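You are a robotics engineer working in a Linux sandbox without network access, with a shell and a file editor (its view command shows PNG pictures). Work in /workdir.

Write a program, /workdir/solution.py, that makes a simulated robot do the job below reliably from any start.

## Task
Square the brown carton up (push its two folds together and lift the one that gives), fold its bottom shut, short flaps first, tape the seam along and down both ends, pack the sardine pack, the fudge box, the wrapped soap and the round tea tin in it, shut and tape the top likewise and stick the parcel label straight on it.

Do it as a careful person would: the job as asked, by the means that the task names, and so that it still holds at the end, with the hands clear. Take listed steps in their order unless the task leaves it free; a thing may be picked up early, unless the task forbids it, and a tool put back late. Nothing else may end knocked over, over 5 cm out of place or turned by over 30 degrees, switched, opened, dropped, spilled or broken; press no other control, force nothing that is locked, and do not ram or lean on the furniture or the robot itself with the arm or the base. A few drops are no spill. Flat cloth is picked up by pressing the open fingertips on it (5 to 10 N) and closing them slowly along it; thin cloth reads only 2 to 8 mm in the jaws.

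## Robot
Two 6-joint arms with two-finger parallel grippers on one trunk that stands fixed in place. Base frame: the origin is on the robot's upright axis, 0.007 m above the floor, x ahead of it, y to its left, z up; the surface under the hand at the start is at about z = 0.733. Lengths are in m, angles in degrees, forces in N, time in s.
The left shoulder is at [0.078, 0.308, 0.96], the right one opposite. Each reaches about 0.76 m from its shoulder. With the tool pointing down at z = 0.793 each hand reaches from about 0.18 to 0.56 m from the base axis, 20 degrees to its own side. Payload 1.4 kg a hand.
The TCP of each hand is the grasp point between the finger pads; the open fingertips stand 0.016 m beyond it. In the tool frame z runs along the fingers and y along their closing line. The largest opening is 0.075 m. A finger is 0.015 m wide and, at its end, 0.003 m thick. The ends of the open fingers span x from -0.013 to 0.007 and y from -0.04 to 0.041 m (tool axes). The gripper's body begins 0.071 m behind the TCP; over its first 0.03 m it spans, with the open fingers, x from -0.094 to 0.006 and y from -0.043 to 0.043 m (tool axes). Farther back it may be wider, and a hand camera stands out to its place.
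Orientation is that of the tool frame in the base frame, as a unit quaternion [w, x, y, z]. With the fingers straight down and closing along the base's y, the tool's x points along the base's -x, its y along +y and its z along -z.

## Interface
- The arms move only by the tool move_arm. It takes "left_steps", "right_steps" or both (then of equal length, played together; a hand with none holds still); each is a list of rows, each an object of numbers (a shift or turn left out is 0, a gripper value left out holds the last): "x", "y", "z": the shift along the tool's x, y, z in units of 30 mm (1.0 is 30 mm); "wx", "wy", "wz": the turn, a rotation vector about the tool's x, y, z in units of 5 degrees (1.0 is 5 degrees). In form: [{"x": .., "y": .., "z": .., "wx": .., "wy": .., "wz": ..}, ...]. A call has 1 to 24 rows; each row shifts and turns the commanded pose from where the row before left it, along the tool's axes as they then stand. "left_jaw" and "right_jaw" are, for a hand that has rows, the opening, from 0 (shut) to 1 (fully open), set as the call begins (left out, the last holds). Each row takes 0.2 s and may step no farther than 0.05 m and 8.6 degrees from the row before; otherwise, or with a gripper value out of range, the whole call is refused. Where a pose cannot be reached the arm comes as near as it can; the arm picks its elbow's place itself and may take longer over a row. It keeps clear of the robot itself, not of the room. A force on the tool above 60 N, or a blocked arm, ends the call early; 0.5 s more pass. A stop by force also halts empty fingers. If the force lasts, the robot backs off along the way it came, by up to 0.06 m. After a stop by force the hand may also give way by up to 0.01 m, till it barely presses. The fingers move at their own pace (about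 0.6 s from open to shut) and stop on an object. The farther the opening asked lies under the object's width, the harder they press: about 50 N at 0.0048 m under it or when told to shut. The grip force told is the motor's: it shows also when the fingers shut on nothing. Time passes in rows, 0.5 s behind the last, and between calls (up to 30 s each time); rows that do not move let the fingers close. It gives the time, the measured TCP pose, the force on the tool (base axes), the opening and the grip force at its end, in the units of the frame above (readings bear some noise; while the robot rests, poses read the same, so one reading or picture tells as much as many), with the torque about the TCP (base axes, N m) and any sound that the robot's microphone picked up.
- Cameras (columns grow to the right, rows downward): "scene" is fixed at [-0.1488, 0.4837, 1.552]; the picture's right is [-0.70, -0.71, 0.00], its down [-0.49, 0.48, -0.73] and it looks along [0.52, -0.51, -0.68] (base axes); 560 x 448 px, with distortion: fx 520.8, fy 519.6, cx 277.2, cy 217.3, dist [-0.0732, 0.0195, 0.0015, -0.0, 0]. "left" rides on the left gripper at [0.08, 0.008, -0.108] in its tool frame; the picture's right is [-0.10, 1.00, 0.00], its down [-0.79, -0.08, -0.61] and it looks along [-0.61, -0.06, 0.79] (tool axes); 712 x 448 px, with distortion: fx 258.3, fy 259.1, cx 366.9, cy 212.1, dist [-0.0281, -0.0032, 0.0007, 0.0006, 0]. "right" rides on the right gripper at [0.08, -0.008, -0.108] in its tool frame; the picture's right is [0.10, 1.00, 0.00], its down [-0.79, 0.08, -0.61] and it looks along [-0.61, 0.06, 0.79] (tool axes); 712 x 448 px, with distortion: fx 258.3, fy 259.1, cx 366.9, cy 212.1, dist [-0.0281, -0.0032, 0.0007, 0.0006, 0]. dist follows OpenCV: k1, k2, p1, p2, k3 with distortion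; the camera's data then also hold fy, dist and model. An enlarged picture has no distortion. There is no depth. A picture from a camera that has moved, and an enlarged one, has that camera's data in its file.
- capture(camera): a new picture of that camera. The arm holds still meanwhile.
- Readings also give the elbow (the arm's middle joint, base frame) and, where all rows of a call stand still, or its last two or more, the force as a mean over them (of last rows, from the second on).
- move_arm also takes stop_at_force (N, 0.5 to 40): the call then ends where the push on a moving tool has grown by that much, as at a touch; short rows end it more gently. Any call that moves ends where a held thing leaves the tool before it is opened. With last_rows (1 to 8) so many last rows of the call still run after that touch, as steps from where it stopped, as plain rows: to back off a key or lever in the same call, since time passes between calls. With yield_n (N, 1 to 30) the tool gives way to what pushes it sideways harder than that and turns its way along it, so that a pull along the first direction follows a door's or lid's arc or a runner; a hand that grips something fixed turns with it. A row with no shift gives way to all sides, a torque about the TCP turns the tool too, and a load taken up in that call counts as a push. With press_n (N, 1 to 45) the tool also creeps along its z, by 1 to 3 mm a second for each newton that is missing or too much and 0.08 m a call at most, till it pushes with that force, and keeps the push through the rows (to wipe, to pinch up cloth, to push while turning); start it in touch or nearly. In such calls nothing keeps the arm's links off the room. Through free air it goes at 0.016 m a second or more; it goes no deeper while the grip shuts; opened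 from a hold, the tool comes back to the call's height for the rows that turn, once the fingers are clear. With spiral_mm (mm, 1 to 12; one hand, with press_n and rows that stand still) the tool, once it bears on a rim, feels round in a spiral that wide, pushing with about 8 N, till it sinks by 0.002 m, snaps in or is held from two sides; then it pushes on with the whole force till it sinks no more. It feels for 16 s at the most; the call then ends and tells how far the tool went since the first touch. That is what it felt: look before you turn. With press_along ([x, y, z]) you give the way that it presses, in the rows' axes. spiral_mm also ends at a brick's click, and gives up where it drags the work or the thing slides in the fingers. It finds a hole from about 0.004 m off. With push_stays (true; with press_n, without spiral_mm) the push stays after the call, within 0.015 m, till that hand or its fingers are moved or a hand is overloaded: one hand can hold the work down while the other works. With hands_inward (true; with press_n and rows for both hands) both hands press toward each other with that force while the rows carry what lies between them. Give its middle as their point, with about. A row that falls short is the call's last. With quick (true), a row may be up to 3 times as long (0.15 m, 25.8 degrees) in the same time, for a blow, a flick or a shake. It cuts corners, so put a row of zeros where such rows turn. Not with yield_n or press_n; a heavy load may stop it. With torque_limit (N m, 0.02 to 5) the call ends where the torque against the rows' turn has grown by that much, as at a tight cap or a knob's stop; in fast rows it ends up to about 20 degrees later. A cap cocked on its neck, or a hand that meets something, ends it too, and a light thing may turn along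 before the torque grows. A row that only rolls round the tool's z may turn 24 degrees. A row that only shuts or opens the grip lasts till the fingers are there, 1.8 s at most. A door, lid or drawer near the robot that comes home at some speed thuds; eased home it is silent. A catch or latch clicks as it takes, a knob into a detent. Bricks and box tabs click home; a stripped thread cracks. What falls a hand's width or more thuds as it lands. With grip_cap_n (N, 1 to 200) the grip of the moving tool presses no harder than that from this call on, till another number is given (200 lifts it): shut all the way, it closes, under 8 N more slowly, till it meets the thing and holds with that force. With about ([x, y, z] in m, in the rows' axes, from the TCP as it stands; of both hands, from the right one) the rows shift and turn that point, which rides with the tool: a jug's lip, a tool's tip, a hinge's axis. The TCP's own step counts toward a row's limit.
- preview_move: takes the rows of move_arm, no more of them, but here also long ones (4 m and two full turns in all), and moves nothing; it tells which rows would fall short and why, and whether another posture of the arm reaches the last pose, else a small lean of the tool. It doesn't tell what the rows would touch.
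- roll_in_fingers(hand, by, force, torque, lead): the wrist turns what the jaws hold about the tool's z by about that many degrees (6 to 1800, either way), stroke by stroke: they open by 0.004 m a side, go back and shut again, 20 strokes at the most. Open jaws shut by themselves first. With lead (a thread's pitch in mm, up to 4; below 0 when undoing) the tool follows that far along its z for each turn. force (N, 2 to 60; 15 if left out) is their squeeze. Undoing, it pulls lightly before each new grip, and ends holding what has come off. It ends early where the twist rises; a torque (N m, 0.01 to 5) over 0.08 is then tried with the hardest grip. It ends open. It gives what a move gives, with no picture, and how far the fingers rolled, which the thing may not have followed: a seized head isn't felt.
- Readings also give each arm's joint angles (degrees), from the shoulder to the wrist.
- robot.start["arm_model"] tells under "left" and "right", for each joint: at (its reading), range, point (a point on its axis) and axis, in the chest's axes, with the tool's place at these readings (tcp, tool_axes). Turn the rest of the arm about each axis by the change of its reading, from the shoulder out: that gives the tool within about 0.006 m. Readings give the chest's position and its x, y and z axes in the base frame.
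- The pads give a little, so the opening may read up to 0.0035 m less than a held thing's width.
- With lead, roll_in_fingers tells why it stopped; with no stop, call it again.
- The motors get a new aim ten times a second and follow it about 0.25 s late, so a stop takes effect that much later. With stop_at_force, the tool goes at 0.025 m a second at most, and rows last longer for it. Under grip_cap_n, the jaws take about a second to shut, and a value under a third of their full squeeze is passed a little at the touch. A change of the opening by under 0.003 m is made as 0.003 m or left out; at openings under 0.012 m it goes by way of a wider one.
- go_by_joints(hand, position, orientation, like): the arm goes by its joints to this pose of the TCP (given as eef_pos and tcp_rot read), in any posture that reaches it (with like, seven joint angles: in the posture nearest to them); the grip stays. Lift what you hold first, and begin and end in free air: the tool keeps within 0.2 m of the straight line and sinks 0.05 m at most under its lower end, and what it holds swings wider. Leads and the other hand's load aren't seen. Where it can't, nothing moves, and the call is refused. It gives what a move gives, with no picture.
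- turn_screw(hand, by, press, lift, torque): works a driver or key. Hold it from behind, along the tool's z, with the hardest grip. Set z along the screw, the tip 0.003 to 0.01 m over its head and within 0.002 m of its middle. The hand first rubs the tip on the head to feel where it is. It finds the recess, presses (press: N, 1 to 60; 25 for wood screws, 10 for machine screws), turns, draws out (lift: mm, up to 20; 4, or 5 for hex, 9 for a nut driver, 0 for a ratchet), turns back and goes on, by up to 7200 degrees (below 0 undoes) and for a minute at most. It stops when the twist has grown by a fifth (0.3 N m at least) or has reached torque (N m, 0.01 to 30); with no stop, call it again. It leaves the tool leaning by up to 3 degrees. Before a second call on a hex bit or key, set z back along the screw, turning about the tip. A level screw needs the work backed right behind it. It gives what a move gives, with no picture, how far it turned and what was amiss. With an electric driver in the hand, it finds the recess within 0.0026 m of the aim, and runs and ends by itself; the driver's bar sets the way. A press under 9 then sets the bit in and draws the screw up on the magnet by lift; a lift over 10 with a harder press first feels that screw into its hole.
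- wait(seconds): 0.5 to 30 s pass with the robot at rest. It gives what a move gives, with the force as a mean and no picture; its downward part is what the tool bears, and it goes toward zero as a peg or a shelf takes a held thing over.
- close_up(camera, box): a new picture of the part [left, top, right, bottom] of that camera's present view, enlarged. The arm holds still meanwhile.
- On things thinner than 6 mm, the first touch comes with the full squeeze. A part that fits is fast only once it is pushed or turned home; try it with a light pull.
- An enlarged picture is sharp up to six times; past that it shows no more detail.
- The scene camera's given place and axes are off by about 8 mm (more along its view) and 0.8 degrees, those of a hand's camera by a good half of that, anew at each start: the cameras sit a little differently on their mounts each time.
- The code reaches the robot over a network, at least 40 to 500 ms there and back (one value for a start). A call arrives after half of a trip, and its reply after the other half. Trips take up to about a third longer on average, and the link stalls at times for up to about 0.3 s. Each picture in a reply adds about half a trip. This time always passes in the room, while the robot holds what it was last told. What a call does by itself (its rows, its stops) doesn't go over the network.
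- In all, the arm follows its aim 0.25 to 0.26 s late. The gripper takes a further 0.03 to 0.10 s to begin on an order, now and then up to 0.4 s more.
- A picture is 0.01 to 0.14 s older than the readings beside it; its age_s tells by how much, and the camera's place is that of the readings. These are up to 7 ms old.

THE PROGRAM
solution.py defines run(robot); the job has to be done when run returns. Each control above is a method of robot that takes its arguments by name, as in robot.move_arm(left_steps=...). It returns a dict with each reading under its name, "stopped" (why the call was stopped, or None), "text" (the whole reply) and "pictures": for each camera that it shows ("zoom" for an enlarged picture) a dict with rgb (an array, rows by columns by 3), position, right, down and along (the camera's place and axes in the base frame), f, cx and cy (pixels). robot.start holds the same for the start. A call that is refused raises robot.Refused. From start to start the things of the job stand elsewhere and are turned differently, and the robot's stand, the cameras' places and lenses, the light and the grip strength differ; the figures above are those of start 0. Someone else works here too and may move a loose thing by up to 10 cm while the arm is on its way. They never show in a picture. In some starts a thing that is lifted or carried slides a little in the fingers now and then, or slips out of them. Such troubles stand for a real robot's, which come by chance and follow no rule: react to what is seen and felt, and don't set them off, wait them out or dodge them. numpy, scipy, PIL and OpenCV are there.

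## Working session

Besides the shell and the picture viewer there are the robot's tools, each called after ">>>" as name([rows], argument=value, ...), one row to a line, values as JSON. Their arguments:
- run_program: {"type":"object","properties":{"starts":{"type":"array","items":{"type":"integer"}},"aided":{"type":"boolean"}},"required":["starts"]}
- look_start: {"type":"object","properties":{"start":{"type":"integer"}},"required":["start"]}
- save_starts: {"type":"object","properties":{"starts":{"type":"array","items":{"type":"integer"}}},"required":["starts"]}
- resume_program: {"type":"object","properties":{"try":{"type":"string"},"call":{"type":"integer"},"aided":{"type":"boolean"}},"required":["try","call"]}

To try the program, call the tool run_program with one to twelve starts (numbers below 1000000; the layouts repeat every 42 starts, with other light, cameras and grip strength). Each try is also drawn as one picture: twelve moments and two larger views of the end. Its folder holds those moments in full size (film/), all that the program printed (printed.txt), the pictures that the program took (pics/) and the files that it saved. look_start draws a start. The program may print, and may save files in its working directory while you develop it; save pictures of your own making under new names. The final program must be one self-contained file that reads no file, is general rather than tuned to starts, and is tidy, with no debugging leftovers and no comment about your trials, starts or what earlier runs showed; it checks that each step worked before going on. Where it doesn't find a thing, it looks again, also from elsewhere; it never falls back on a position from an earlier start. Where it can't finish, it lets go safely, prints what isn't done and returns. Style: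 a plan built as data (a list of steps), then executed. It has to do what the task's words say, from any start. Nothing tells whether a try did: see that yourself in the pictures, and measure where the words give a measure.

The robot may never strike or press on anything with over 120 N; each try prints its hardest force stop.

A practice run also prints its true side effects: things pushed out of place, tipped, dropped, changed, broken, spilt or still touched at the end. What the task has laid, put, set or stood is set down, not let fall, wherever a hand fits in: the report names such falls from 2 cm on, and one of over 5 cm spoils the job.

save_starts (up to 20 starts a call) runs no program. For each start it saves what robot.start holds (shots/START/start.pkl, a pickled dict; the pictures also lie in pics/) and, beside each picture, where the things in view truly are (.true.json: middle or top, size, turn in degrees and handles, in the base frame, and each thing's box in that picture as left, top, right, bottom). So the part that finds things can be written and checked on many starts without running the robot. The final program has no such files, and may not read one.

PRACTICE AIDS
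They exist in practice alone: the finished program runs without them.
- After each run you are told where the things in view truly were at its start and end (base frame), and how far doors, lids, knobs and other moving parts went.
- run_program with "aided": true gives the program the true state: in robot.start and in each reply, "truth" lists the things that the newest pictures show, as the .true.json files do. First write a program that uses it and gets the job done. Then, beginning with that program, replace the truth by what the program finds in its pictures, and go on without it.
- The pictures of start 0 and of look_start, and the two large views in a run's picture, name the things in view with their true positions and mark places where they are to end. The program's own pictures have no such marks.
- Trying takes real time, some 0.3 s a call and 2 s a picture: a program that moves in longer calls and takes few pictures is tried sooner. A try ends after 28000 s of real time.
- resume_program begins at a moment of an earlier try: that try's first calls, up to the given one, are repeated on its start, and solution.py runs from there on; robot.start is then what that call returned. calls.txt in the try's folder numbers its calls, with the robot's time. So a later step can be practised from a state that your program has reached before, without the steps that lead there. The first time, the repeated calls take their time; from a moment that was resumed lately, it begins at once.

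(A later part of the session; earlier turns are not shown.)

```bash
cd /workdir; cat p/rig.py
```

```text
from models import *

# ---------------------------------------------------------------- driving the robot

CAMERAS = SIDES + ("scene",)
OPEN, GENTLY = 0.075, 0.025

# The whole trim holds that of each arm, and then the scene camera's nudge.
ARM_SPREAD = np.repeat([0.009, 0.04, 0.0045, 0.007, 0.0025, 0.007], 3)
TRIM_SPREAD = np.r_[ARM_SPREAD, ARM_SPREAD, 0.008, 0.008, 0.014, [0.014] * 3]
TRIM_OF = {"left": slice(0, 18), "right": slice(18, 36), "scene": slice(36, 42)}

# What a hand carries, in the tool frame: balls that cover it, its weight and where that acts, and the point that it works with;
# then its name, the thing itself, and the tool's pose in its level frame.
Load = namedtuple("Load", "balls weight middle point name thing grip", defaults=(np.zeros((0, 4)), 0.0, TIP, TIP, None, None, None))
Shot = namedtuple("Shot", "camera picture joints openings")


class Failed(Exception):
    """Something did not go as it should; the step may be tried again."""


def trimmed_eye(shot, trim):
    own = trim[..., TRIM_OF[shot.camera]]
    if shot.camera == "scene":
        return pose(shot.picture["position"], axes(shot.picture["along"], shot.picture["right"])) @ nudge(own)
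    arm = Arm(shot.camera, own)
    return arm.forward(shot.joints[shot.camera] + arm.offsets) @ arm.mount


def trim_effect(shot, trim):
    """How each value of the trim nudges the shot's camera."""
    return offset(trimmed_eye(shot, trim), trimmed_eye(shot, trim + 1e-4 * np.eye(len(trim)))).T / 1e-4


class Rig:
    """The robot with true poses in and out: it makes up for joint offsets, friction and softness."""

    def __init__(self, robot):
        self.robot, self.reply, self.sounds, self.wariness = robot, robot.start, "", 0.0
        self.scene = robot.start["pictures"]["scene"]
        self.set_trim(0 * TRIM_SPREAD, np.diag(TRIM_SPREAD ** 2))
        self.greys = {camera: [] for camera in CAMERAS}
        self.load = {side: Load() for side in SIDES}
        self.friction = {side: FRICTION for side in SIDES}
        self.sent, self.aim, self.drag, self.bias, self.push = {}, {}, {}, {}, {}
        self.restart(*SIDES)

    def set_trim(self, trim, doubt):
        self.trim, self.trim_doubt = trim, doubt
        self.arms = {side: Arm(side, trim[TRIM_OF[side]]) for side in SIDES}

    def restart(self, *sides):
        """Take the measured poses as the commanded ones, as the robot does after a stop."""
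        for side in sides:
            self.sent[side], self.aim[side] = self.reading(side), self.joints(side)
            self.drag[side], self.bias[side], self.push[side] = np.zeros(6), np.zeros(6), np.zeros(3)

    def regain(self, side):
        """Command a hand to where it is, since its command isn't known after a row that fell short."""
        here = self.reply
        self.restart(side)
        self.call("go_by_joints", hand=side, position=here[side + "_eef_pos"], orientation=here[side + "_tcp_rot"], like=here[side + "_joint angles"])

    def call(self, control, **arguments):
        try:
            reply = getattr(self.robot, control)(**arguments)
        except self.robot.Refused as refusal:
            raise Failed(f"{control} was refused: {refusal}") from refusal
        peek("call", self, control, reply)  #D
        if "left_eef_pos" in reply:
            self.reply = reply
        self.sounds += " ".join(line for line in reply["text"].split("\n") if "heard" in line)
        return reply

    def reading(self, side):
        return pose(self.reply[side + "_eef_pos"], Rotation.from_quat(np.roll(self.reply[side + "_tcp_rot"], -1)).as_matrix())

    def joints(self, side):
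        return AS_READ[side].inverse(self.reading(side))[0] + self.arms[side].offsets

    def hand(self, side):
        return self.arms[side].forward(self.joints(side))

    def point(self, side):
        """Where the fingertips, or the working point of what they hold, are."""
        return apply(self.hand(side), self.load[side].point)

    def lag(self, side):
        """From the working point to where it should be."""
        return apply(self.arms[side].forward(self.aim[side]), self.load[side].point) - self.point(side)

    def opening(self, side):
        return self.reply[side + "_grip_width"]

    def has_lost(self, side, before):
        """Whether the jaws, which stood at this opening before, may have lost something that they are meant to hold."""
        meant = 0.0005 < self.opening(side) < 0.015 or self.load[side].name or self.load[side].weight
        return bool(meant) and self.opening(side) < max(0.012, before - 0.002)

    def give(self, side, q, force):
        """How far the joints yield under the hand's load and this push."""
        load = self.load[side]
        torque = np.einsum("...ij,...i", self.arms[side].jacobian(q, load.point), force) + load.weight * self.arms[side].jacobian(q, load.middle)[..., 2, :]
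        return torque / STIFFNESS

    def rubbing(self, side, q):
        """How far friction holds the joints back, going the way they last went."""
        return self.drag[side] * self.friction[side] * [1, 1 + 0.8 * max(math.sin(q[1]), -0.3), 1, 1, 1, 1]

    def effort(self, side):
        """The force that the working point exerts, as the joints' yielding shows it."""
        q = self.joints(side)
        strain = AS_READ[side].inverse(self.sent[side])[0] + self.arms[side].offsets - q - self.give(side, q, np.zeros(3)) - self.rubbing(side, q)
        return np.linalg.lstsq(self.arms[side].jacobian(q, self.load[side].point).T / (STIFFNESS * FRICTION)[:, None], strain / FRICTION, rcond=None)[0]

    def leads(self, side, path, forces):
        """By how much the command must run ahead of each joint vector, against friction and softness."""
        at, drags = self.joints(side), []
        for q in path + 0.2 * (self.give(side, path, forces) - self.give(side, path, self.push[side])):
            moving = 1 - np.exp(-((q - at) / 0.004) ** 2)
            self.drag[side] = self.drag[side] + moving * (np.sign(q - at) - self.drag[side])
            at = at + moving * (q - at)
            drags.append(self.rubbing(side, q))
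        return np.array(drags) + self.bias[side] - self.arms[side].offsets + self.give(side, path, forces)

    def learn_friction(self, side):
        """After a move through free air: joints that fell short have more friction than was thought."""
        short = np.clip((self.aim[side] - self.joints(side)) * self.drag[side] ** 3, -0.015, 0.015)
        self.friction[side] = np.clip(self.friction[side] + 0.2 * short, 0.3 * FRICTION, 2.5 * FRICTION)

    def play(self, paths, push=None, jaws=None, **options):
        """Take the arms through joint vectors, one a row, while their pushes change to the given ones."""
        commands = {}
        for side, path in paths.items():
            forces = np.linspace(self.push[side], (push or {}).get(side, np.zeros(3)), len(path) + 1)[1:]
            wanted = admissible(side, path + self.leads(side, path, forces), max(self.opening(side), (jaws or {}).get(side, 0)))
            commands[side] = np.vstack([AS_READ[side].inverse(self.sent[side])[0], wanted])
            self.aim[side], self.push[side] = path[-1], forces[-1]
        steps = [gap(P[:-1], P[1:]) for side, Q in commands.items() for P in [AS_READ[side].forward(Q)]]
        parts = np.max([np.maximum(far / 0.046, turned / 8) for far, turned in steps], 0).astype(int) + 1
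        poses = {side: AS_READ[side].forward(np.concatenate([np.linspace(a, b, n + 1)[1:] for a, b, n in zip(Q, Q[1:], parts)]))
                 for side, Q in commands.items()}
        options.update({side + "_jaw": float(np.clip(width / OPEN, 0, 1)) for side, width in (jaws or {}).items()})
        for first in range(0, parts.sum(), 24):
            for side, P in poses.items():
                P = np.array([self.sent[side], *P[first:first + 24]])
                rows = offset(P[:-1], P[1:]) / np.repeat([0.03, math.radians(5)], 3)
                options[side + "_steps"] = [dict(zip(("x", "y", "z", "wx", "wy", "wz"), row)) for row in rows.tolist()]
            openings, reply = {side: self.opening(side) for side in SIDES}, self.call("move_arm", **options)
            self.sent.update({side: P[first:first + 24][-1] for side, P in poses.items()})
            log("     strain", {k: (mm(gap(self.sent[k], self.reading(k))[0]), round(gap(self.sent[k], self.reading(k))[1])) for k in poses}, parts.sum()) if max(gap(self.sent[k], self.reading(k))[0] for k in poses) > 0.1 else None  #D
            if any(f"{side} hand): the held thing left" in (reply["stopped"] or "") and not self.has_lost(side, openings[side]) for side in SIDES):
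                done = sum(np.linalg.norm(path - self.joints(side), axis=1) for side, path in paths.items()).argmin()
                self.sent = {side: self.reading(side) for side in SIDES}
                return self.play({side: paths.get(side, np.array([self.aim[side]] * len(parts)))[done:] for side in SIDES}, self.push)
            if reply["stopped"]:
                self.restart(*SIDES)
                raise Failed(reply["stopped"])
            if "out of reach" in reply["text"]:
                self.wariness += 0.008
                self.restart(*paths)
                for side in paths:
                    self.regain(side)
                raise Failed("a pose was out of reach")
        for side in paths:
            if np.linalg.norm(self.lag(side)) > 0.055:
                log("   lag", mm(self.lag(side)), self.effort(side).round())  #D
                raise Failed(f"the {side} hand was held up")

    def move(self, goals, speed=0.12, rest=0, **options):
        """Move hands in straight lines to a pose each, or through equally many."""
        ways = {side: np.array([self.arms[side].forward(self.aim[side]), *np.reshape(goal, (-1, 4, 4))]) for side, goal in goals.items()}
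        steps = [gap(P[:-1], P[1:]) for P in ways.values()]
        parts = np.max([np.maximum(far, turned / 250) / (0.2 * speed) for far, turned in steps], 0).astype(int) + 1
        paths = {}
        for side, P in ways.items():
            poses = np.concatenate([blend(A, B, np.linspace(0, 1, n + 1)[1:]) for A, B, n in zip(P, P[1:], parts)] + [P[-1:]] * rest)
            paths[side], margin = self.arms[side].inverse(poses)
            if margin.min() < -8:
                raise Failed(f"the {side} arm cannot go that way")
        self.play(paths, **options)

    def creep(self, goals, within=0.003, tries=3, most=12.0, loose=None, share=1.0, **options):
        """Move, then make up for a share of what the hands lack, but not along the loose ways or beyond a force. True if they got there."""
        for left in range(tries)[::-1]:
            self.move(goals, **options)
            goals, lacks = {side: self.arms[side].forward(self.aim[side]) for side in goals}, {}
            for side, goal in goals.items():
                ways = np.reshape((loose or {}).get(side, []), (-1, 3))
                goal = pose(-ways.T @ ways @ self.lag(side)) @ goal
                far, turned = gap(goal @ pose(self.load[side].point), self.hand(side) @ pose(self.load[side].point))
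                if max(far, 0.0012 * turned) > within:
                    lacks[side] = share * np.clip(self.arms[side].inverse(goal)[0] - self.joints(side), -0.15, 0.15)
            if not lacks:
                return True
            for side, lack in lacks.items() if left else ():
                strain = np.linalg.norm(self.effort(side) - self.push[side]) / most
                kept = np.median([0 * lack, self.bias[side], self.bias[side] + lack], 0)
                self.bias[side] = np.where(lack * self.drag[side] > 0, self.bias[side] + lack, kept) / max(1, strain)
        return False

    def ease(self, *sides, **push):
        """Let hands stay where they are, with no strain left in the arms but the pushes given."""
        self.bias.update({side: np.zeros(6) for side in sides})
        self.play({side: np.array([self.joints(side)] * 3) for side in sides}, push)

    def lift_off(self, side):
        """Take fingertips off what they press on: backwards, as they may have dug in, and up."""
        self.ease(side)
        self.move({side: pose(np.outer([0.004, 0.03], Z)) @ self.hand(side) @ pose(-0.02 * Z)}, 0.05)

    def grip(self, side, width, force=200):
        """Set the jaws and give the opening that they come to. Opening leaves the cap on their force as it is."""
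        cap = {} if width else {"grip_cap_n": force}
        self.play({side: np.array([self.aim[side]] * (4 if force > 50 else 16))}, self.push, {side: width}, **cap)
        return self.opening(side)

    def wait(self, seconds):
        self.call("wait", seconds=seconds)

    def snapshot(self, camera, picture):
        return Shot(camera, picture, {side: self.joints(side) - self.arms[side].offsets for side in SIDES}, {side: self.opening(side) for side in SIDES})

    def shoot(self, camera, around=None):
        """A new picture; the scene camera's is enlarged to the points given."""
        if around is not None and camera == "scene":
            size = np.array(self.scene["rgb"].shape[1::-1])
            local = apply(inv(trimmed_eye(self.snapshot(camera, self.scene), self.trim)), around)
            pixels = local[:, :2] / local[:, 2:] * self.scene["f"] + [self.scene["cx"], self.scene["cy"]]
            half = size * np.clip((0.5 * np.ptp(pixels, axis=0) + 25) / size, 0.1, 0.5).max()
            middle = np.clip((pixels.min(0) + pixels.max(0)) / 2, half, size - half)
            box = np.r_[middle - half, middle + half].astype(int).tolist()
            return self.snapshot(camera, self.call("close_up", camera=camera, box=box)["pictures"]["zoom"])
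        return self.snapshot(camera, self.call("capture", camera=camera)["pictures"][camera])

    def view(self, shot):
        effect, camera = trim_effect(shot, self.trim), shot.camera
        play = np.repeat([0.0004, 0.0004] if camera == "scene" else np.multiply([0.0015, 0.005], 1 + np.linalg.norm(self.push[camera]) / 3), 3)
        lumps = [lump for side in SIDES for lump in self.arms[side].lumps(shot.joints[side] + self.arms[side].offsets, shot.openings[side], side == camera)]
        return View(shot.picture, trimmed_eye(shot, self.trim), np.linalg.cholesky(effect @ self.trim_doubt @ effect.T + np.diag(play ** 2)),
                    lumps, np.median(self.greys[camera], 0) if self.greys[camera] else None)
```

```bash
cd /workdir; cat p/packer.py p/job.py
```

```text
from taper import *

# ---------------------------------------------------------------- packing

# How high the floor inside the carton lies. Where the goods go, in their order: how far towards an end, and how far away from the robot.
FLOOR, BERTHS = 0.0075, ((0.057, 0.044), (0.057, 0.046), (0.052, -0.016), (0.022, -0.016))

# The tint that the card gives to the light in there.
LIGHT_INSIDE = np.float32([0.08, 0.13])


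class Packer(Taper):
    """Lays the goods side by side in the carton."""

    def watch_packed(self, free=SIDES):
        """Look at the carton. What is packed has gone with it."""
        carton = self.watch(free=free)
        self.things.update({name: thing._replace(pose=carton.pose @ thing.pose) for name, thing in self.packed.items()})
        return carton

    def look_inside(self, name):
        """Look down into the carton: note where the packed goods lie by now, and the named one if it shows there."""
        floor = ground(self.carton.pose, self.table + FLOOR)
        poses = viewpoints("right", floor[:3, 3], (0.36, 0.4), (80, 88))
        self.go("right", self.choose("right", [Stage(poses, OPEN, self.solids(), other=self.joints("left"))], stay=0.3).poses[0], OPEN)
        views, area = self.look(["right"]), np.repeat(floor[:2, 3], 2) + [-0.12, 0.12, -0.12, 0.12]
        views[0].tones[..., :2] -= LIGHT_INSIDE
        for good in {*self.packed, name}:
            ways = [way._replace(form=self.things[good].form) for way in stances(good, self.table + FLOOR)]
            seen = search(good, views, ways, area, shape("carton", self.carton), lift=0.003, form=[0.02])
            peek("seen", self, good, views, seen)  #D
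            if seen.score > SEEN and (np.abs(apply(inv(floor), seen.thing.pose[:3, 3])[:2]) < [LENGTH / 2, WIDTH / 2]).all():
                self.note_packed(good, seen.thing)

    def note_packed(self, name, thing):
        self.things[name], self.packed[name] = thing, thing._replace(pose=inv(self.carton.pose) @ thing.pose)

    def packing(self, name, half):
        """The errand of laying a good with these half sizes at the next berth, or else where there is room, or else on another good."""
        along, across = BERTHS[len(self.packed)]
        floor = ground(self.carton.pose, self.table + FLOOR) @ turn(Z, 180 * (self.carton.pose[0, 1] < 0))
        others = moved(inv(floor), [shape(other, self.things[other])[0] for other in self.packed])
        spots = grid(np.linspace(-0.063, 0.063, 19), (-0.023, -0.017, -0.011, 0.01, 0.028, 0.039, 0.045), [0])
        spots = np.vstack([spots] + [other.pose[:3, 3] * [1, 1, 2] for other in others])
        costs = np.minimum(((np.abs(spots[:, 0]) - along) / 0.016) ** 2 + ((spots[:, 1] - across) / 0.007) ** 2, 2.5) + 2 * (spots[:, 2] > 0)
        rim = corners([Solid(pose(0.01 * Z), half * [1, 1, 0], None, GOODS[name][2])])
        reach = spots[:, None] + np.vstack([rim, rim * [0.5, 1, 1] * (half[0] > 0.03), rim * [1, 0, 1], grid([0], (-1, 0, 1), [1]) * [0, half[1] + 0.004, 0.01]])
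        for other in others:
            costs += (spots[:, 2] == 0) * 4 * np.maximum(0, 1 - distance(reach, other).min(1) / 0.007) ** 2
        lean = 8 + 270 * spots[:, 1]
        goals = floor @ pose(spots + np.outer(half[2] + half[1] * np.radians(lean), Z), rot(X, lean))[costs < costs.min() + 2]
        fence = [Solid(plate.pose @ pose(0.03 * Y), plate.half + 0.03 * Y) for hinge, plate in carton_plates(self.carton).items() if "bottom" not in hinge]
        fence += [other._replace(half=other.half - 0.011) for other in moved(floor, others)]
        return Errand(name, *grips_on(half), np.r_[goals, goals @ turn(Z, 180)], np.tile(costs[costs < costs.min() + 2] - costs.min(), 2), HEIGHT + FLAP + 0.025, fence)

    def bring_near(self, name):
        """Set a good where the right hand can take it. If other goods fill that part of the table, one of them is moved first."""
        thing = self.things[name]
        offers = [(costs[0] + 6 * (other != name), spots[0], other) for other in GOODS if other not in self.packed
                  for spots, costs in [self.free_spots(name, thing, (), 5, other)]]
        spot, other = cheapest(offers)[1:]
        log("   offers", [(o[2], o[0]) for o in offers])  #D
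        if other != name:
            self.shift_aside(other, [Solid(spot, level_frames(name, thing)[1])])
        self.shift_aside(name, handy=5)

    def pack(self, attempt, name):
        """Lay a good in the carton. One that is out of the right hand's reach is first brought nearer."""
        self.watch_packed()
        self.spread(WALLS, "top", 10 if attempt else 16)
        if attempt:
            self.look_inside(name)
        if name in self.packed:
            return self.forget_packed()
        self.review()
        if attempt:
            self.things[name] = self.hunt(name)
        for most in (FAIR, FAIR + 1, np.inf):
            errand = self.packing(name, level_frames(name, self.things[name])[1])
            cost = self.pick_plan("right", errand)[0]
            log("   pack", name, cost)  #D
            if cost <= most:
                break
            self.bring_near(name)
        self.take(errand, ["right"])
        half = level_frames(name, self.load["right"].thing._replace(pose=self.load["right"].grip @ self.load["right"].thing.pose))[1]
        for _ in range(3):
            carton, choice = self.carton, self.put_plan("right", self.packing(name, half))
            self.make_way(choice)
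            self.come_to([choice], [None])
            self.check_held("right")
            if gap(self.watch_packed(free=()).pose, carton.pose)[0] < 0.01:
                break
        self.put("right", self.packing(name, half))
        self.note_packed(name, self.things[name])
        self.look_inside(name)
        self.forget_packed()

    def forget_packed(self):
        self.things = {name: thing for name, thing in self.things.items() if name not in self.packed}
from labeller import *

# ---------------------------------------------------------------- the plan

# A step also counts as failed if things lie so oddly that a reckoning has no answer.
MISHAPS = Failed, ArithmeticError, LookupError, TypeError, ValueError


class Job(Labeller):
    """Carries out the steps, and gets over mishaps."""

    def carefully(self, action, *arguments):
        """Do something that may fail without ending the job."""
        try:
            action(*arguments)
        except MISHAPS as failure:
            print(f"  And {failure}.")
            log("  AND" if isinstance(failure, Failed) else "CRASH", failure)  #D

    def set_down(self):
        """If the hands carry the carton, lower it onto the table."""
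        carriers = [side for side in SIDES if self.load[side].weight and not self.load[side].name]
        if carriers:
            landed = resting(self.carton, self.table)
            down, self.things["carton"] = landed.pose @ inv(self.carton.pose), landed
            self.load.update({side: Load() for side in carriers})
            self.move({side: down @ self.hand(side) for side in carriers}, 0.04, push=self.push)

    def draw_back(self, side):
        """Let go of all but what the hand is meant to carry, and raise it a little."""
        load = self.load[side] = self.load[side]._replace(point=TIP)
        if load.name in SQUEEZE and self.opening(side) < 0.012:
            fallen = stances(load.name, self.table)[0]._replace(form=load.thing.form)
            self.things[load.name] = fallen._replace(pose=ground(self.hand(side) @ load.thing.pose, 0) @ fallen.pose)
            self.load[side] = Load()
        self.ease(side)
        if not load.name and 0.001 < self.opening(side) < 0.07:
            self.grip(side, max(0.04, self.opening(side) + 0.015))
        self.move({side: self.drawn_back(side, self.hand(side), 0.05)}, 0.08)

    def recover(self):
        """After a mishap: free both hands, take them away, and see how the carton stands and where a fallen gun lies."""
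        self.mishaps.append({side: self.arms[side].forward(self.aim[side]) for side in SIDES})
        self.carefully(self.wait, 2)
        fallen = self.load["right"].weight and self.load["right"].name in ("tape gun", None) and self.opening("right") < 0.012
        self.carefully(self.set_down)
        for side in sorted(SIDES, key=lambda side: not self.load[side].name):
            self.carefully(self.draw_back, side)
        if self.home:
            for side in SIDES + SIDES[:1]:
                self.carefully(self.step_back, side)
            self.carefully(self.find_carton)
        if fallen:
            self.carefully(self.find_gun)

    def put_away(self, side):
        """Set down what the hand still holds."""
        load = self.load[side]
        if load.name == "tape gun":
            self.return_gun(0)
        elif load.name == "label":
            self.lay_label(0)
        elif load.name:
            self.check_held(side)
            load = self.load[side]
            good = load.thing._replace(pose=ground(self.hand(side), self.table) @ load.grip @ load.thing.pose)
            self.put(side, self.setting_down(load.name, good))
        self.step_back(side)

    def carry_out(self, plan):
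        """Gives the steps that could not be done."""
        n, failures = 0, [0] * len(plan)
        n = peek("start") or 0  #D
        while n < len(plan) and max(failures) < TRIES:
            step = plan[n]
            try:
                self.review()
                for side in SIDES:
                    if self.load[side].name in GOODS:
                        self.put_away(side)
                step.action(self, failures[n], *step.arguments)
                if failures[n]:
                    self.wariness, self.mishaps = 0.0, []
                n += 1
                if peek("checkpoint", self, n, step.action.__name__): return []  #D
            except MISHAPS as failure:
                print(f"Could not {step.what}: {failure}.")
                if peek("failed", self, n, step.action.__name__, failure): return []  #D
                failures[n] += 1
                self.recover()
                n -= step.back * (failures[n] < TRIES)
        for side in SIDES if self.home else ():
            self.carefully(self.put_away, side)
        return plan[n:]


# A step is passed over if its result holds already. When it fails, the work goes on so many steps further back.
Step = namedtuple("Step", "what action arguments back", defaults=((), 0))
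TRIES = 6

PLAN = [
    Step("find the things", Job.calibrate),
    Step("lay the tape gun clear of the flat carton", Job.clear_fold),
    Step("lay the flat carton handy", Job.lay_handy),
    Step("open the carton and stand it up", Job.open_up, back=2),
    Step("square the carton", Job.square, back=1),
    Step("crease the short bottom flaps", Job.crease_short, ["bottom"]),
    Step("set the carton handy for folding", Job.set_for_folding, ["bottom"], back=1),
    Step("fold the short bottom flaps", Job.fold_short, ["bottom"], back=2),
    Step("fold the long bottom flaps", Job.fold_long, ["bottom"], back=2),
    Step("set the carton handy for taping", Job.set_for_taping, ["bottom"], back=1),
    Step("tape the bottom", Job.tape, ["bottom"], back=1),
    Step("put the tape gun back", Job.return_gun),
    Step("turn the carton over", Job.turn_over),
    *[Step(f"pack the {name}", Job.pack, [name]) for name in GOODS],
    Step("set the carton handy for folding", Job.set_for_folding, ["top"]),
    Step("crease the short top flaps", Job.crease_short, ["top"], back=1),
    Step("fold the short top flaps", Job.fold_short, ["top"], back=2),
    Step("fold the long top flaps", Job.fold_long, ["top"], back=3),
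    Step("set the carton handy for taping", Job.set_for_taping, ["top"], back=1),
    Step("tape the top", Job.tape, ["top"], back=1),
    Step("put the tape gun back", Job.return_gun),
    Step("take the label", Job.take_label),
    Step("lay the label on the carton", Job.lay_label, back=1),
    Step("press the label down", Job.press_label),
]


def run(robot):
    left = Job(robot).carry_out(PLAN)
    print("Not done: " + "; ".join(step.what for step in left) + "." if left else "The parcel is packed, taped and labelled.")
```

```bash
cd /workdir; grep -n "def \|^LOOSE\|^[A-Z_, ]* =" p/former.py; sed -n '/def pinch_for/,/def let_go/p' p/former.py; sed -n '/def let_go/,/^    def [a-z]*_/p' p/former.py | head -30
```

```text
6:TIP_CORNERS, FINGER_EDGES = grid((0.0075, -0.0075), (-0.003, 0.003), [0]), grid((0, -1), (-0.29, 0.29), [-1])
7:PINCH, LOOSE, ASTRIDE, CARTON_WEIGHT = 0.05, 0.018, 0.046, 1.4
10:HEEL = np.array([-0.094, 0, -0.071])
13:FLAT, SPRUNG, OVERBENT = 2, 60, 135.5
16:OPENING_SPOT, OPENING_SLACK = np.array([0.43, -0.24, 80]), np.array([0.07, 0.12, 16])
19:SLAB, SLAB_MIDDLE = np.array([0.206, 0.1355, 0.004]), pose(-0.085 * X)
22:WORK_SPOT, SQUARING, FOLDING, TAPING = np.array([0.41, -0.2]), 112, 116, 128
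25:def sheared(carton, corner, share=0.5):
32:def tipped(carton):
38:def astride(corner):
43:def overhung(slabs):
50:def slant(turns, outward):
56:def tip_on(point, turns, *normals):
64:    def fold_push(self, side, carton, angles, other=None, but=()):
68:        G = ground(carton.pose, self.table)
83:        Q = self.arms[side].inverse(poses[2])[0]
87:    def fold_pushes(self, carton, angles, but=()):
91:    def straddle(self, carton, angles, other=None, but=()):
105:    def feel_table(self, choices):
115:    def opening_cost(self, carton):
122:    def opening_spot(self, carton):
132:    def nudge_plan(self, carton, spot, trouble, blocked):
134:        G = ground(carton.pose, self.table) @ SLAB_MIDDLE
143:        def badness(P):
147:        def squeeze(P):
153:        def plan(n):
158:                J = self.arms[side].jacobian(self.arms[side].inverse(poses[4])[0], TIP)
170:    def lay_handy(self, attempt):
210:    def push_folds(self, goals, span, force, corner, speed=0.07, rest=0, **options):
216:    def leave_fold(self, span):
220:    def seat_tips(self, choices):
234:    def break_open(self, carton, attempt):
243:        def goals(n):
266:    def raise_walls(self, carton):
293:    def pinch_for(self, side, hinge, cartons, others=(), alone=False, slip_out=False):
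312:    def work_spots(self, cartons, yaw=FOLDING, step=0.02, yaws=None, but=()):
314:        B = sheared(cartons[0], 90).pose
320:    def pinch(self, carton, choices):
328:    def take_through(self, cartons, choices, numbers):
341:    def let_go(self, choices):
347:    def stand_plan(self, carton, holder=None, attempt=0, but=(), most=60):
357:        def plan(n):
366:    def stand(self, carton, attempt, held=False):
381:    def open_up(self, attempt):
389:    def shear_to(self, corner, carton, holds):
400:    def square_plan(self, carton, attempt):
405:        def plan(n):
417:    def square(self, attempt):
    def pinch_for(self, side, hinge, cartons, others=(), alone=False, slip_out=False):
        """The best way for a hand to pinch a flap and take the carton through these states.

        Alone, it must hold the carton over its middle, or that swings down. It may leave by slipping out backwards, with the jaws just loose."""
        lean, flip, off, skew = grid(range(-70, 71, 10), (0, 180), np.linspace(-1, 1, 7), (0, -12, -24) if alone else [0]).T
        plates = [carton_plates(carton) for carton in cartons]
        flaps = [P.pop(hinge) for P in plates]
        at, turns = np.outer(off * (flaps[0].half[0] - (0.02 if slip_out else 0.035)), X) + (FLAP / 2 - 0.018) * Z, rot(Y, 180 + lean) @ rot(Z, flip)
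        entry, held, out = pose(at, rot(X, skew) @ turns), pose(at, turns), pose(0.055 * Z - 0.015 * turns[:, :, 2])
        solids, rests = self.solids("carton"), [list(P.values()) for P in plates]
        stages = [Stage(flaps[0].pose @ out @ entry, PINCH, solids + rests[0] + flaps[:1]), Stage(flaps[0].pose @ entry, PINCH, solids, rests[0])]
        stages += [Stage(flap.pose @ held, CARD, solids, rest) for flap, rest in zip(flaps[1:], rests[1:])]
        leaving = (held @ pose(-0.075 * Z), LOOSE) if slip_out else (out @ held, PINCH)
        stages.append(Stage(flaps[-1].pose @ leaving[0], leaving[1], solids + rests[-1] + flaps[-1:] * slip_out))
        stages[:len(others)] = [stage._replace(other=q) for stage, q in zip(stages, others)]
        lever = at[:, 0] - apply(inv(flaps[-1].pose), sheared(cartons[-1], 90).pose[:3, 3])[0]
        sunk = np.maximum(0, FLAP / 2 + 0.008 - carry(entry, HEEL[None])[:, 0, 2])
        return self.choose(side, stages, 0.5 * off ** 2 + (lean / 80) ** 2 + (skew / 30) ** 2 + alone * (lever / 0.07) ** 4 + (sunk / 0.009) ** 2)

    def work_spots(self, cartons, yaw=FOLDING, step=0.02, yaws=None, but=()):
        """Moves for the standing carton in these states, and what each costs for lack of room and of reach. The first leaves it in place."""
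        B = sheared(cartons[0], 90).pose
        steps = np.r_[[[*(B[:2, 3] - WORK_SPOT), heading(B[:3, 0])]], grid(*[np.arange(-4, 5) * step] * 2, yaws or yaw + np.arange(-3, 4) * 200 * step)]
        places = pose(np.c_[WORK_SPOT + steps[:, :2], np.zeros(len(steps))], rot(Z, wrap(steps[:, 2] - steps[0, 2], 180))) @ pose(-B[:3, 3] * [1, 1, 0])
        unhandy = ((steps[:, :2] / 0.045) ** 2).sum(1) + np.minimum((wrap(steps[:, 2] - yaw, 180) / 6) ** 2, 4)
        return places, np.max([self.crowding(places, shape("carton", c), self.solids("carton", *but), 0.045, 0.03) for c in cartons], 0) + unhandy * min(1, 0.02 / step) ** 2

    def pinch(self, carton, choices):
        self.come_to(choices, (PINCH, PINCH))
        self.check_still(carton)
        self.creep({c.side: c.poses[1] for c in choices}, 0.004, 2, 5)
        for c in choices:
            if not 0.0012 < self.grip(c.side, 0) < 0.0065:
                raise Failed("the jaws missed the flap")

    def take_through(self, cartons, choices, numbers):
        """Take the pinched carton through those of its states."""
        for n in numbers:
            self.things["carton"], landing = cartons[n], n == len(cartons) - 1
            for c in choices:
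                middle = apply(inv(c.poses[n + 1]), sheared(cartons[n], 90).pose[:3, 3]) if len(choices) == 1 else TIP
                self.load[c.side] = Load(weight=0 if landing else CARTON_WEIGHT / len(choices), middle=middle)
            self.move({c.side: c.poses[n + 1] for c in choices}, 0.035 if landing else 0.1)
            self.shoot("scene")  #D
            peek("truth", (mm(cartons[n].pose[:3, 3] - self.table * Z), cartons[n].form[0], [(mm(self.opening(c.side)), mm(self.lag(c.side))) for c in choices]))  #D
            if min(self.opening(c.side) for c in choices) < 0.001:
                raise Failed("the flap slipped out of the jaws")

    def let_go(self, choices):
    def let_go(self, choices):
        for c in choices:
            self.grip(c.side, PINCH)
        self.move({c.side: c.poses[-1] for c in choices})
        self.step_back(*[c.side for c in choices])

    def stand_plan(self, carton, holder=None, attempt=0, but=(), most=60):
```

```bash
cd /workdir; grep -n "STEP\|FAIL" runs/131_start98/log.txt | cut -c1-160 | tail -22; cat g.sh; cat p/harness.py | head -90
```

```text
118:401 STEP 10 set_for_taping | sim 586 wall 858 cpu 111
198:547 STEP 11 tape | sim 760 wall 1127 cpu 123
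215:589 STEP 12 return_gun | sim 808 wall 1190 cpu 127
227:628 STEP 13 turn_over | sim 850 wall 1252 cpu 140
256:703 STEP 14 pack | sim 955 wall 1355 cpu 149
288:786 STEP 15 pack | sim 1055 wall 1470 cpu 160
319:858 STEP 16 pack | sim 1140 wall 1576 cpu 170
341:905 STEP 17 pack | sim 1194 wall 1650 cpu 179
344:911 STEP 18 set_for_folding | sim 1194 wall 1659 cpu 182
356:958 STEP 19 crease_short | sim 1256 wall 1746 cpu 193
373:997 STEP 20 fold_short | sim 1298 wall 1805 cpu 201
396:1091 FAILED fold_long the long flaps sprang back too far (fold_long:271)
406:1138 STEP 18 set_for_folding | sim 1475 wall 2090 cpu 232
408:1144 STEP 19 crease_short | sim 1475 wall 2096 cpu 233
410:1150 STEP 20 fold_short | sim 1475 wall 2102 cpu 235
427:1213 STEP 21 fold_long | sim 1547 wall 2222 cpu 253
435:1245 STEP 22 set_for_taping | sim 1591 wall 2274 cpu 259
506:1381 STEP 23 tape | sim 1748 wall 2545 cpu 270
523:1424 STEP 24 return_gun | sim 1796 wall 2601 cpu 274
538:1471 STEP 25 take_label | sim 1856 wall 2669 cpu 285
545:1509 STEP 26 lay_label | sim 1896 wall 2743 cpu 288
550:1585 STEP 27 press_label | sim 1980 wall 2823 cpu 290
#!/bin/bash
# g.sh RUN START FROM TO : log lines of these calls
awk -v a=$3 -v b=$4 '$1>=a && $1<=b' /workdir/runs/$1_start$2/log.txt | sed 's/  */ /g' | cut -c1-${W:-200}
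"""development harness: logging, truth comparison, overlays, checkpoints for resume"""
import os,glob,pickle,time,json,traceback
import trace_dev
from models import *
from PIL import Image
TRUE={'tape gun':'blue tape gun','tea tin':'round tea tin','feeder':'parcel label','label':'parcel label','leaflet':'carton leaflet'}
class H: ck=None; n=0; stop=99; fails=0; most=99; index=0; T={}; job=None; t0=time.time(); c0=time.process_time(); k=0; pics=True; shots=[]
def write(s):
    with open('log.txt','a') as f: print(H.n,s,file=f)
def note(r):
    for t in r.get('truth',[]): H.T[t['name'].replace('brown carton ','')]=dict(t,n=H.n)
def on_call(rig,name,r):
    H.n+=1; note(r)
    if 'left_eef_pos' in r and name not in('capture','close_up'):
        with open('read.txt','a') as f: print(H.n,*[f"{s[0]} {np.round(1000*np.array(r[s+'_eef_pos'])).astype(int).tolist()} q {np.round(np.delete(r[s+'_joint angles'],2)).astype(int).tolist()} F {np.round(r[s+'_contact_force']).astype(int).tolist()} w {1000*r[s+'_grip_width']:.1f} {r[s+'_gripper_force']:.0f}".replace(',','') for s in SIDES],file=f)
    ex=[l[:150] for l in r['text'].split('\n') if l and not l.startswith(('time','stops so far','stopped in','left_','right_','chest','taken','heard')) and 'joints allow' not in l and 'times; it has' not in l]
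    snd=[l[7:] for l in r['text'].split('\n') if l.startswith('heard')]
    if snd and 'rip' not in snd[0] and 'snap' not in snd[0]: log('  HEARD',snd)
    if (ex and name!='close_up') or r['stopped']: log('  call',name,r['stopped'],ex)
    for k,p in r.get('pictures',{}).items():
        with open(f'shot{H.n:03d}.pkl','wb') as f: pickle.dump(dict(pic=p,last={a:b for a,b in (r if 'left_eef_pos' in r else rig.reply).items() if a!='pictures'},T=H.T,trim=rig.trim),f)
def true_carton(T=None):
    T=T or H.T; ws=[(T[w+' wall']['n'],T[w+' wall']['now'] if w!='back' else 180-T[w+' wall']['now']) for w in ('left','right','back') if w+' wall' in T]
    if not ws: return None
    form=np.array([max(ws)[1]]+[T.get(f'{w} {e} flap',{'now':0})['now'] for w,e in HINGES[1:]]); A=[];B=[];n=[]
    for k,s in carton_plates(Thing(pose(),form)).items():
        name='brown carton' if k=='front' else k+' wall' if isinstance(k,str) else f'{k[0]} {k[1]} flap'
        if name in T: A.append(s.pose[:3,3]);B.append(T[name]['centre']);n.append(T[name]['n'])
    m=np.array(n)>=sorted(n)[-3]; A=np.array(A)[m];B=np.array(B)[m]
    R=Rotation.align_vectors(B-B.mean(0),A-A.mean(0))[0].as_matrix()
    return Thing(pose(B.mean(0)-R@A.mean(0),R),form)
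def true_thing(name):
    if name=='carton': return true_carton()
    t=H.T.get(TRUE.get(name,name))
    if t is None or name=='leaflet': return None
    T=pose(t['centre'],rot(Z,t['yaw']+90*(name in('feeder','label'))))
    return Thing(T@pose([.1405,-.0495,0]) if name=='tape gun' else T,[t['size'][0]/2/GOODS[name][1][0]] if name in GOODS else [])
def say_carton(c): B=c.pose; return (mm(B[:3,3]-[0,0,H.job.table]),'yaw',round(heading(B[:3,0])),'roll',round(math.degrees(math.atan2(B[2,1],B[2,2]))),'pitch',round(math.degrees(math.asin(B[2,0]))),'c',round(c.form[0]),'top',np.round(c.form[1:5]),'bot',np.round(c.form[5:]))
def truth(tag='',name='carton'):
    t=true_thing(name)
    if t is None: return log('   ',tag) if tag else None
    log('   ',tag,'TRUE',*(say_carton(t) if name=='carton' else (name,mm(t.pose[:3,3]-[0,0,H.job.table]),round(heading(t.pose[:3,0])),'tilt',H.T[TRUE.get(name,name)].get('tilt'))))
def draw(view,eye,solids):
    img=view.rgb.copy(); img[view.clear<0.5]=img[view.clear<0.5]*[1,1,0.8]+[0,0,35]
    P,o,w,inner=outline(view,eye,solids,TRUNK[:1],0.008)
    for (u,v),i in zip(view.project(P,eye),inner): cv2.circle(img,(int(u*16),int(v*16)),12,(255,255,0) if i else (0,255,0),-1,cv2.LINE_AA,4)
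    return img,len(P)
def on_fit(name,views,eyes,solids,score):
    if not H.pics: return
    I=[draw(v,e,solids) for v,e in zip(views,eyes)]
    if len(I)>3: I=sorted(I,key=lambda i:-i[1])[:3]
    h=max(i[0].shape[0] for i in I); img=np.hstack([np.pad(i[0],((0,h-i[0].shape[0]),(0,0),(0,0))) for i in I]); H.k+=1
    cv2.putText(img,f'{H.n} {name} {score:.2f}',(5,25),0,0.8,(255,255,255),2); Image.fromarray(img).save(f'o{H.n:03d}_{H.k:03d}_{name.replace(" ","")}.jpg',quality=90)
def on_seen(job,name,views,seen):
    on_fit(name,views,seen.fit.eyes,shape(name,seen.thing),seen.score); t=true_thing(name); s=seen.thing; e=()
    if t is not None:
        dy=wrap(heading(s.pose[:3,0])-heading(t.pose[:3,0]),180 if name in GOODS else 360)*(name!='tea tin')
        e=('ERR',mm(s.pose[:3,3]-t.pose[:3,3]),round(dy,1),np.round(np.array(s.form)-(t.form if name!='label' else 0),2 if name in GOODS else 0))
    log('  seen',name,'%.2f/%.2f'%(seen.score,seen.fit.match),seen.fit.count,*(say_carton(s) if name=='carton' else (mm(s.pose[:3,3]-[0,0,job.table]),round(heading(s.pose[:3,0])))),*e)
def on_held(name,thing):
    t=H.T.get(TRUE.get(name,name))
    if t is None or H.n-t['n']>3: return ''
    if name!='tape gun': return 'ERR',mm(thing.pose[:3,3]-t['centre'])
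    G=thing.pose; e=apply(G,[-.1405,.0495,0])-t['centre']; e2=apply(G,[-.234,.0326,0])-t.get('handles',[[0,0,0]])[0]
    return 'ERR',mm(e),'roller',mm(2.5*e-1.5*e2)
def key(r): return np.r_[r['time'],r['left_joint angles'],r['right_joint angles']]
def checkpoint(job,index,label=''):
    d={k:v for k,v in job.__dict__.items() if k!='robot'}; d['reply']={k:v for k,v in job.reply.items() if k!='pictures'}
    with open(f'ck{H.n:04d}.pkl','wb') as f: pickle.dump(key(job.reply),f); pickle.dump((d,index,H.n,H.T),f)
    log('STEP',index,label,'| sim',round(job.reply['time']),'wall',round(time.time()-H.t0),'cpu',round(time.process_time()-H.c0)); return index>=H.stop
def on_failed(job,n,label,failure):
    log('FAILED',label,failure if type(failure).__name__=='Failed' else 'CRASH '+repr(failure),[f'{f.name}:{f.lineno}' for f in traceback.extract_tb(failure.__traceback__)[1:]]); H.fails+=1
    job.look(); truth('at failure'); return H.fails>=H.most
def restore(job):
    H.job=job; trace_dev.hooks.update(log=write,call=on_call,fit=on_fit,seen=on_seen,truth=truth,held=on_held,checkpoint=checkpoint,failed=on_failed,start=lambda:H.index); r=job.robot.start; index=0; name=''
    if r['time']>0:
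        fs=sorted(glob.glob('/workdir/runs/*_'+os.getcwd().split('_')[-1]+'/ck????.pkl'))[::-1]
        fs=[H.ck] if H.ck else fs
        e=[np.abs(pickle.load(open(f,'rb'))-key(r)).sum() for f in fs]; name=fs[int(np.argmin(e))],min(e)
        with open(name[0],'rb') as f: pickle.load(f); d,index,H.n,H.T=pickle.load(f)
        job.__dict__.update(dict(dict(shut=set(),packed={}),**d))
    note(r); log('begin',time.strftime('%X'),name); H.index=index; return index
def begin(cls,robot):
    if robot.start['time']>0: job=cls.__new__(cls); job.robot=robot
    else: job=cls(robot)
    return job,restore(job)
```

```bash
cd /workdir; W=220 ./g.sh 131 98 997 1092; ls runs/131_start98 | head -5; ls runs/131_start98/*.jpg 2>/dev/null | wc -l; awk '$1>=1055 && $1<=1080' runs/131_start98/read.txt | cut -c1-190
```

```text
997 seen carton 0.81/0.81 504 [425 -192 51] yaw 120 roll 0 pitch 0 c 90 top [66 2 69 -2] bot [90 90 90 90] ERR [0 -1 0] -0.6 [-0 -0 1 -0 -2 0 -0 0 0]
997 STEP 20 fold_short | sim 1298 wall 1805 cpu 201
1003 seen carton 0.81/0.81 502 [425 -191 51] yaw 120 roll 0 pitch 0 c 89 top [66 2 69 -2] bot [90 90 90 90] ERR [0 -1 0] -0.6 [-0 -0 1 -0 -2 0 -0 0 0]
1003 long (back top) ((l 2.4) (right 3.71 margin 23 lack [0 0.9 0 0.9] q [4 31 -4 65 46 70]))
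1009 seen carton 0.80/0.80 459 [424 -192 52] yaw 120 roll 0 pitch 0 c 89 top [66 2 70 -1] bot [90 90 90 90] ERR [-1 -2 1] -0.7 [-0 -0 1 0 -1 0 -0 0 0]
1021 (bent 3 [-2 1 -0] [-1 1 -4]) TRUE [428 -190 50] yaw 120 roll 0 pitch 0 c 90 top [89 70 89 -2] bot [90 90 90 90]
1024 seen carton 0.76/0.76 207 [428 -191 51] yaw 120 roll 0 pitch 0 c 90 top [89 70 89 -2] bot [90 90 90 90] ERR [0 -1 0] -0.3 [0 1 0 0 -0 0 -0 0 0]
1034 push 1 6.5 (([-4 0 1] [2 0 -6]))
1035 push 2 6.16 (([-3 3 0] [1 1 -7]))
1036 (91) TRUE [431 -189 50] yaw 121 roll 0 pitch 0 c 90 top [90 90 90 -2] bot [90 90 90 90]
1040 seen carton 0.75/0.75 293 [433 -190 52] yaw 121 roll 0 pitch 0 c 90 top [98 91 91 -2] bot [90 91 90 90] ERR [1 -1 2] -0.5 [-0 8 1 1 -0 0 1 0 0]
1040 long (front top) ((l 1.4))
1045 seen carton 0.75/0.75 326 [432 -194 51] yaw 121 roll 0 pitch 0 c 90 top [90 89 90 -1] bot [90 90 90 90] ERR [1 -5 1] -0.5 [0 0 -1 0 0 0 -0 0 0]
1051 (bent 2 [3 3 1] [1 0 -4]) TRUE [430 -188 50] yaw 121 roll 0 pitch 0 c 90 top [90 90 90 71] bot [90 90 90 90]
1057 seen carton 0.81/0.81 306 [430 -191 51] yaw 120 roll 0 pitch 0 c 90 top [89 82 87 72] bot [90 90 90 90] ERR [-0 -3 0] -0.2 [-0 0 -0 -2 1 0 -0 0 0]
1068 push 1 6.5 (([5 -4 -4] [1 -0 -9]))
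1070 push 2 7.18 (([5 -7 -14] [3 0 -14]))
1072 push 2 9.92 (([5 -6 -13] [2 -0 -18]))
1074 push 2 12.5 (([5 -6 -12] [2 -0 -21]))
1076 push 2 14 (([5 -6 -12] [2 -1 -22]))
1078 push 2 14 (([5 -5 -11] [2 -0 -22]))
1079 (91) TRUE [388 -175 50] yaw 122 roll 0 pitch 0 c 90 top [89 76 89 72] bot [90 90 90 90]
1083 seen carton 0.81/0.81 270 [387 -179 50] yaw 122 roll 0 pitch 0 c 90 top [86 75 82 71] bot [90 90 90 90] ERR [-1 -4 -0] -0.1 [0 -3 -1 -7 -0 0 -0 0 0]
1091 seen carton 0.77/0.77 537 [378 -230 51] yaw 109 roll 0 pitch 1 c 90 top [87 51 86 34] bot [90 91 90 90] ERR [-0 -3 1] -0.3 [0 -0 -0 -1 1 0 1 0 0]
1091 FAILED fold_long the long flaps sprang back too far (fold_long:271)
calls.txt
ck0047.pkl
ck0050.pkl
ck0053.pkl
ck0150.pkl
186
1058 l [400 -98 874] q [63 44 122 -65 122 -67] F [1 -1 7] w 2.5 57 r [468 -188 973] q [2 34 68 68 55 4] F [-10 0 -3] w 0.0 44
1059 l [400 -98 874] q [63 44 122 -65 122 -67] F [0 0 7] w 2.5 57 r [465 -191 967] q [2 34 70 68 55 3] F [8 0 2] w 0.0 43
1060 l [400 -98 874] q [63 44 122 -65 122 -67] F [0 -1 8] w 2.5 57 r [455 -193 905] q [2 34 83 55 55 3] F [1 1 3] w 0.0 44
1061 l [400 -98 874] q [63 44 122 -65 122 -67] F [0 0 8] w 2.5 57 r [453 -196 891] q [1 34 86 51 55 3] F [4 1 3] w 0.0 44
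1062 l [400 -98 874] q [63 44 122 -65 122 -67] F [1 0 7] w 2.5 57 r [456 -196 889] q [1 34 87 50 54 3] F [6 -1 5] w 0.0 44
1063 l [400 -98 873] q [63 44 122 -65 122 -68] F [0 -1 5] w 2.5 57 r [455 -195 886] q [1 34 88 49 55 3] F [6 -1 12] w 0.0 44
1064 l [400 -98 875] q [63 44 122 -65 122 -68] F [0 -1 0] w 2.7 57 r [454 -195 885] q [1 34 88 49 55 3] F [5 0 12] w 0.0 44
1065 l [400 -98 876] q [63 44 122 -66 122 -68] F [-3 4 5] w 17.5 0 r [453 -196 882] q [1 34 88 49 55 3] F [-3 1 8] w 0.0 44
1066 l [336 -63 885] q [70 35 138 -71 127 -66] F [4 -5 -6] w 17.7 0 r [447 -194 879] q [2 35 88 50 56 3] F [-3 1 7] w 0.0 44
1067 l [336 -63 885] q [70 35 138 -71 127 -66] F [4 -5 -6] w 17.7 0 r [447 -195 880] q [1 34 90 48 54 3] F [7 1 9] w 0.0 43
1068 l [336 -63 885] q [70 35 138 -71 127 -66] F [4 -6 -6] w 17.7 0 r [447 -195 879] q [1 34 90 48 54 3] F [3 1 9] w 0.0 44
1069 l [336 -63 885] q [70 35 138 -71 127 -66] F [4 -5 -6] w 17.7 0 r [446 -196 877] q [0 34 91 47 53 3] F [1 -1 16] w 0.0 44
1070 l [336 -62 885] q [70 35 138 -71 127 -66] F [6 -6 -6] w 17.7 0 r [446 -193 877] q [1 34 91 47 53 3] F [0 -2 16] w 0.0 44
1071 l [336 -62 885] q [70 35 138 -71 127 -66] F [4 -6 -6] w 17.7 1 r [446 -193 876] q [1 34 91 47 53 3] F [3 -2 18] w 0.0 44
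1072 l [336 -62 885] q [70 35 138 -71 127 -66] F [5 -7 -7] w 17.7 0 r [446 -194 876] q [1 34 91 47 53 3] F [4 -1 18] w 0.0 44
1073 l [336 -62 885] q [70 35 138 -71 127 -65] F [5 -6 -7] w 17.7 1 r [446 -194 876] q [1 34 91 47 53 3] F [1 -2 20] w 0.0 44
1074 l [336 -63 885] q [70 35 138 -71 127 -65] F [5 -6 -7] w 17.7 1 r [446 -194 876] q [1 34 91 47 53 3] F [1 -1 20] w 0.0 43
1075 l [336 -63 885] q [70 35 138 -71 127 -65] F [6 -6 -7] w 17.7 1 r [446 -194 875] q [1 34 91 47 53 3] F [-1 -1 21] w 0.0 43
1076 l [336 -63 885] q [70 35 138 -71 127 -65] F [6 -6 -8] w 18.0 1 r [446 -194 875] q [1 34 91 47 53 3] F [2 -2 22] w 0.0 44
1077 l [336 -62 885] q [70 35 138 -71 127 -65] F [5 -6 -6] w 18.0 1 r [446 -194 875] q [1 34 91 47 53 3] F [1 -1 21] w 0.0 44
1078 l [336 -62 885] q [70 35 138 -71 127 -65] F [6 -6 -6] w 18.0 1 r [446 -195 875] q [1 34 91 47 53 3] F [1 0 21] w 0.0 44
1080 l [336 -62 885] q [70 35 138 -71 127 -65] F [4 -6 -6] w 17.7 1 r [446 -194 877] q [1 34 91 47 53 3] F [-3 1 14] w 0.0 44
```

```bash
cd /workdir; cat pv.py | head -30; python3 pv.py 131 98 1050 1084; ls runs/131_start98/ | grep -E "^(o|shot)10[5-8]"
```

```text
"""pv.py RUN START FROM TO [kinds] [cols] [w]: sheet of the program's pictures."""
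import sys,glob,re,cv2,numpy as np
R=f'runs/{sys.argv[1]}_start{sys.argv[2]}/pics/'; a,b=int(sys.argv[3]),int(sys.argv[4]); kinds=(sys.argv[5] if len(sys.argv)>5 else 'left,right,zoom,scene').split(','); C=int(sys.argv[6]) if len(sys.argv)>6 else 4; W=int(sys.argv[7]) if len(sys.argv)>7 else 480
F=sorted((int(re.match(r'\d+',f[len(R):]).group()),f) for f in glob.glob(R+'*.png')); I=[]
for n,f in F:
    if a<=n<=b and f[:-4].split('_')[-1] in kinds:
        im=cv2.imread(f); H=W*448//712; s=min(W/im.shape[1],H/im.shape[0]); im=cv2.resize(im,None,fx=s,fy=s,interpolation=cv2.INTER_AREA); T=np.zeros((H+2,W+2,3),np.uint8); T[:im.shape[0],:im.shape[1]]=np.clip(im*1.25,0,255)
        cv2.putText(T,f[len(R):-4],(4,16),0,.55,(0,255,255),1); I.append(T)
I+=[0*I[0]]*(-len(I)%C); cv2.imwrite('v/a.png',np.vstack([np.hstack(I[k:k+C]) for k in range(0,len(I),C)])); print(len(I))
12
o1057_137_carton.jpg
o1083_138_carton.jpg
shot1051.pkl
shot1055.pkl
shot1056.pkl
shot1057.pkl
shot1079.pkl
shot1081.pkl
shot1082.pkl
shot1083.pkl
shot1089.pkl
```

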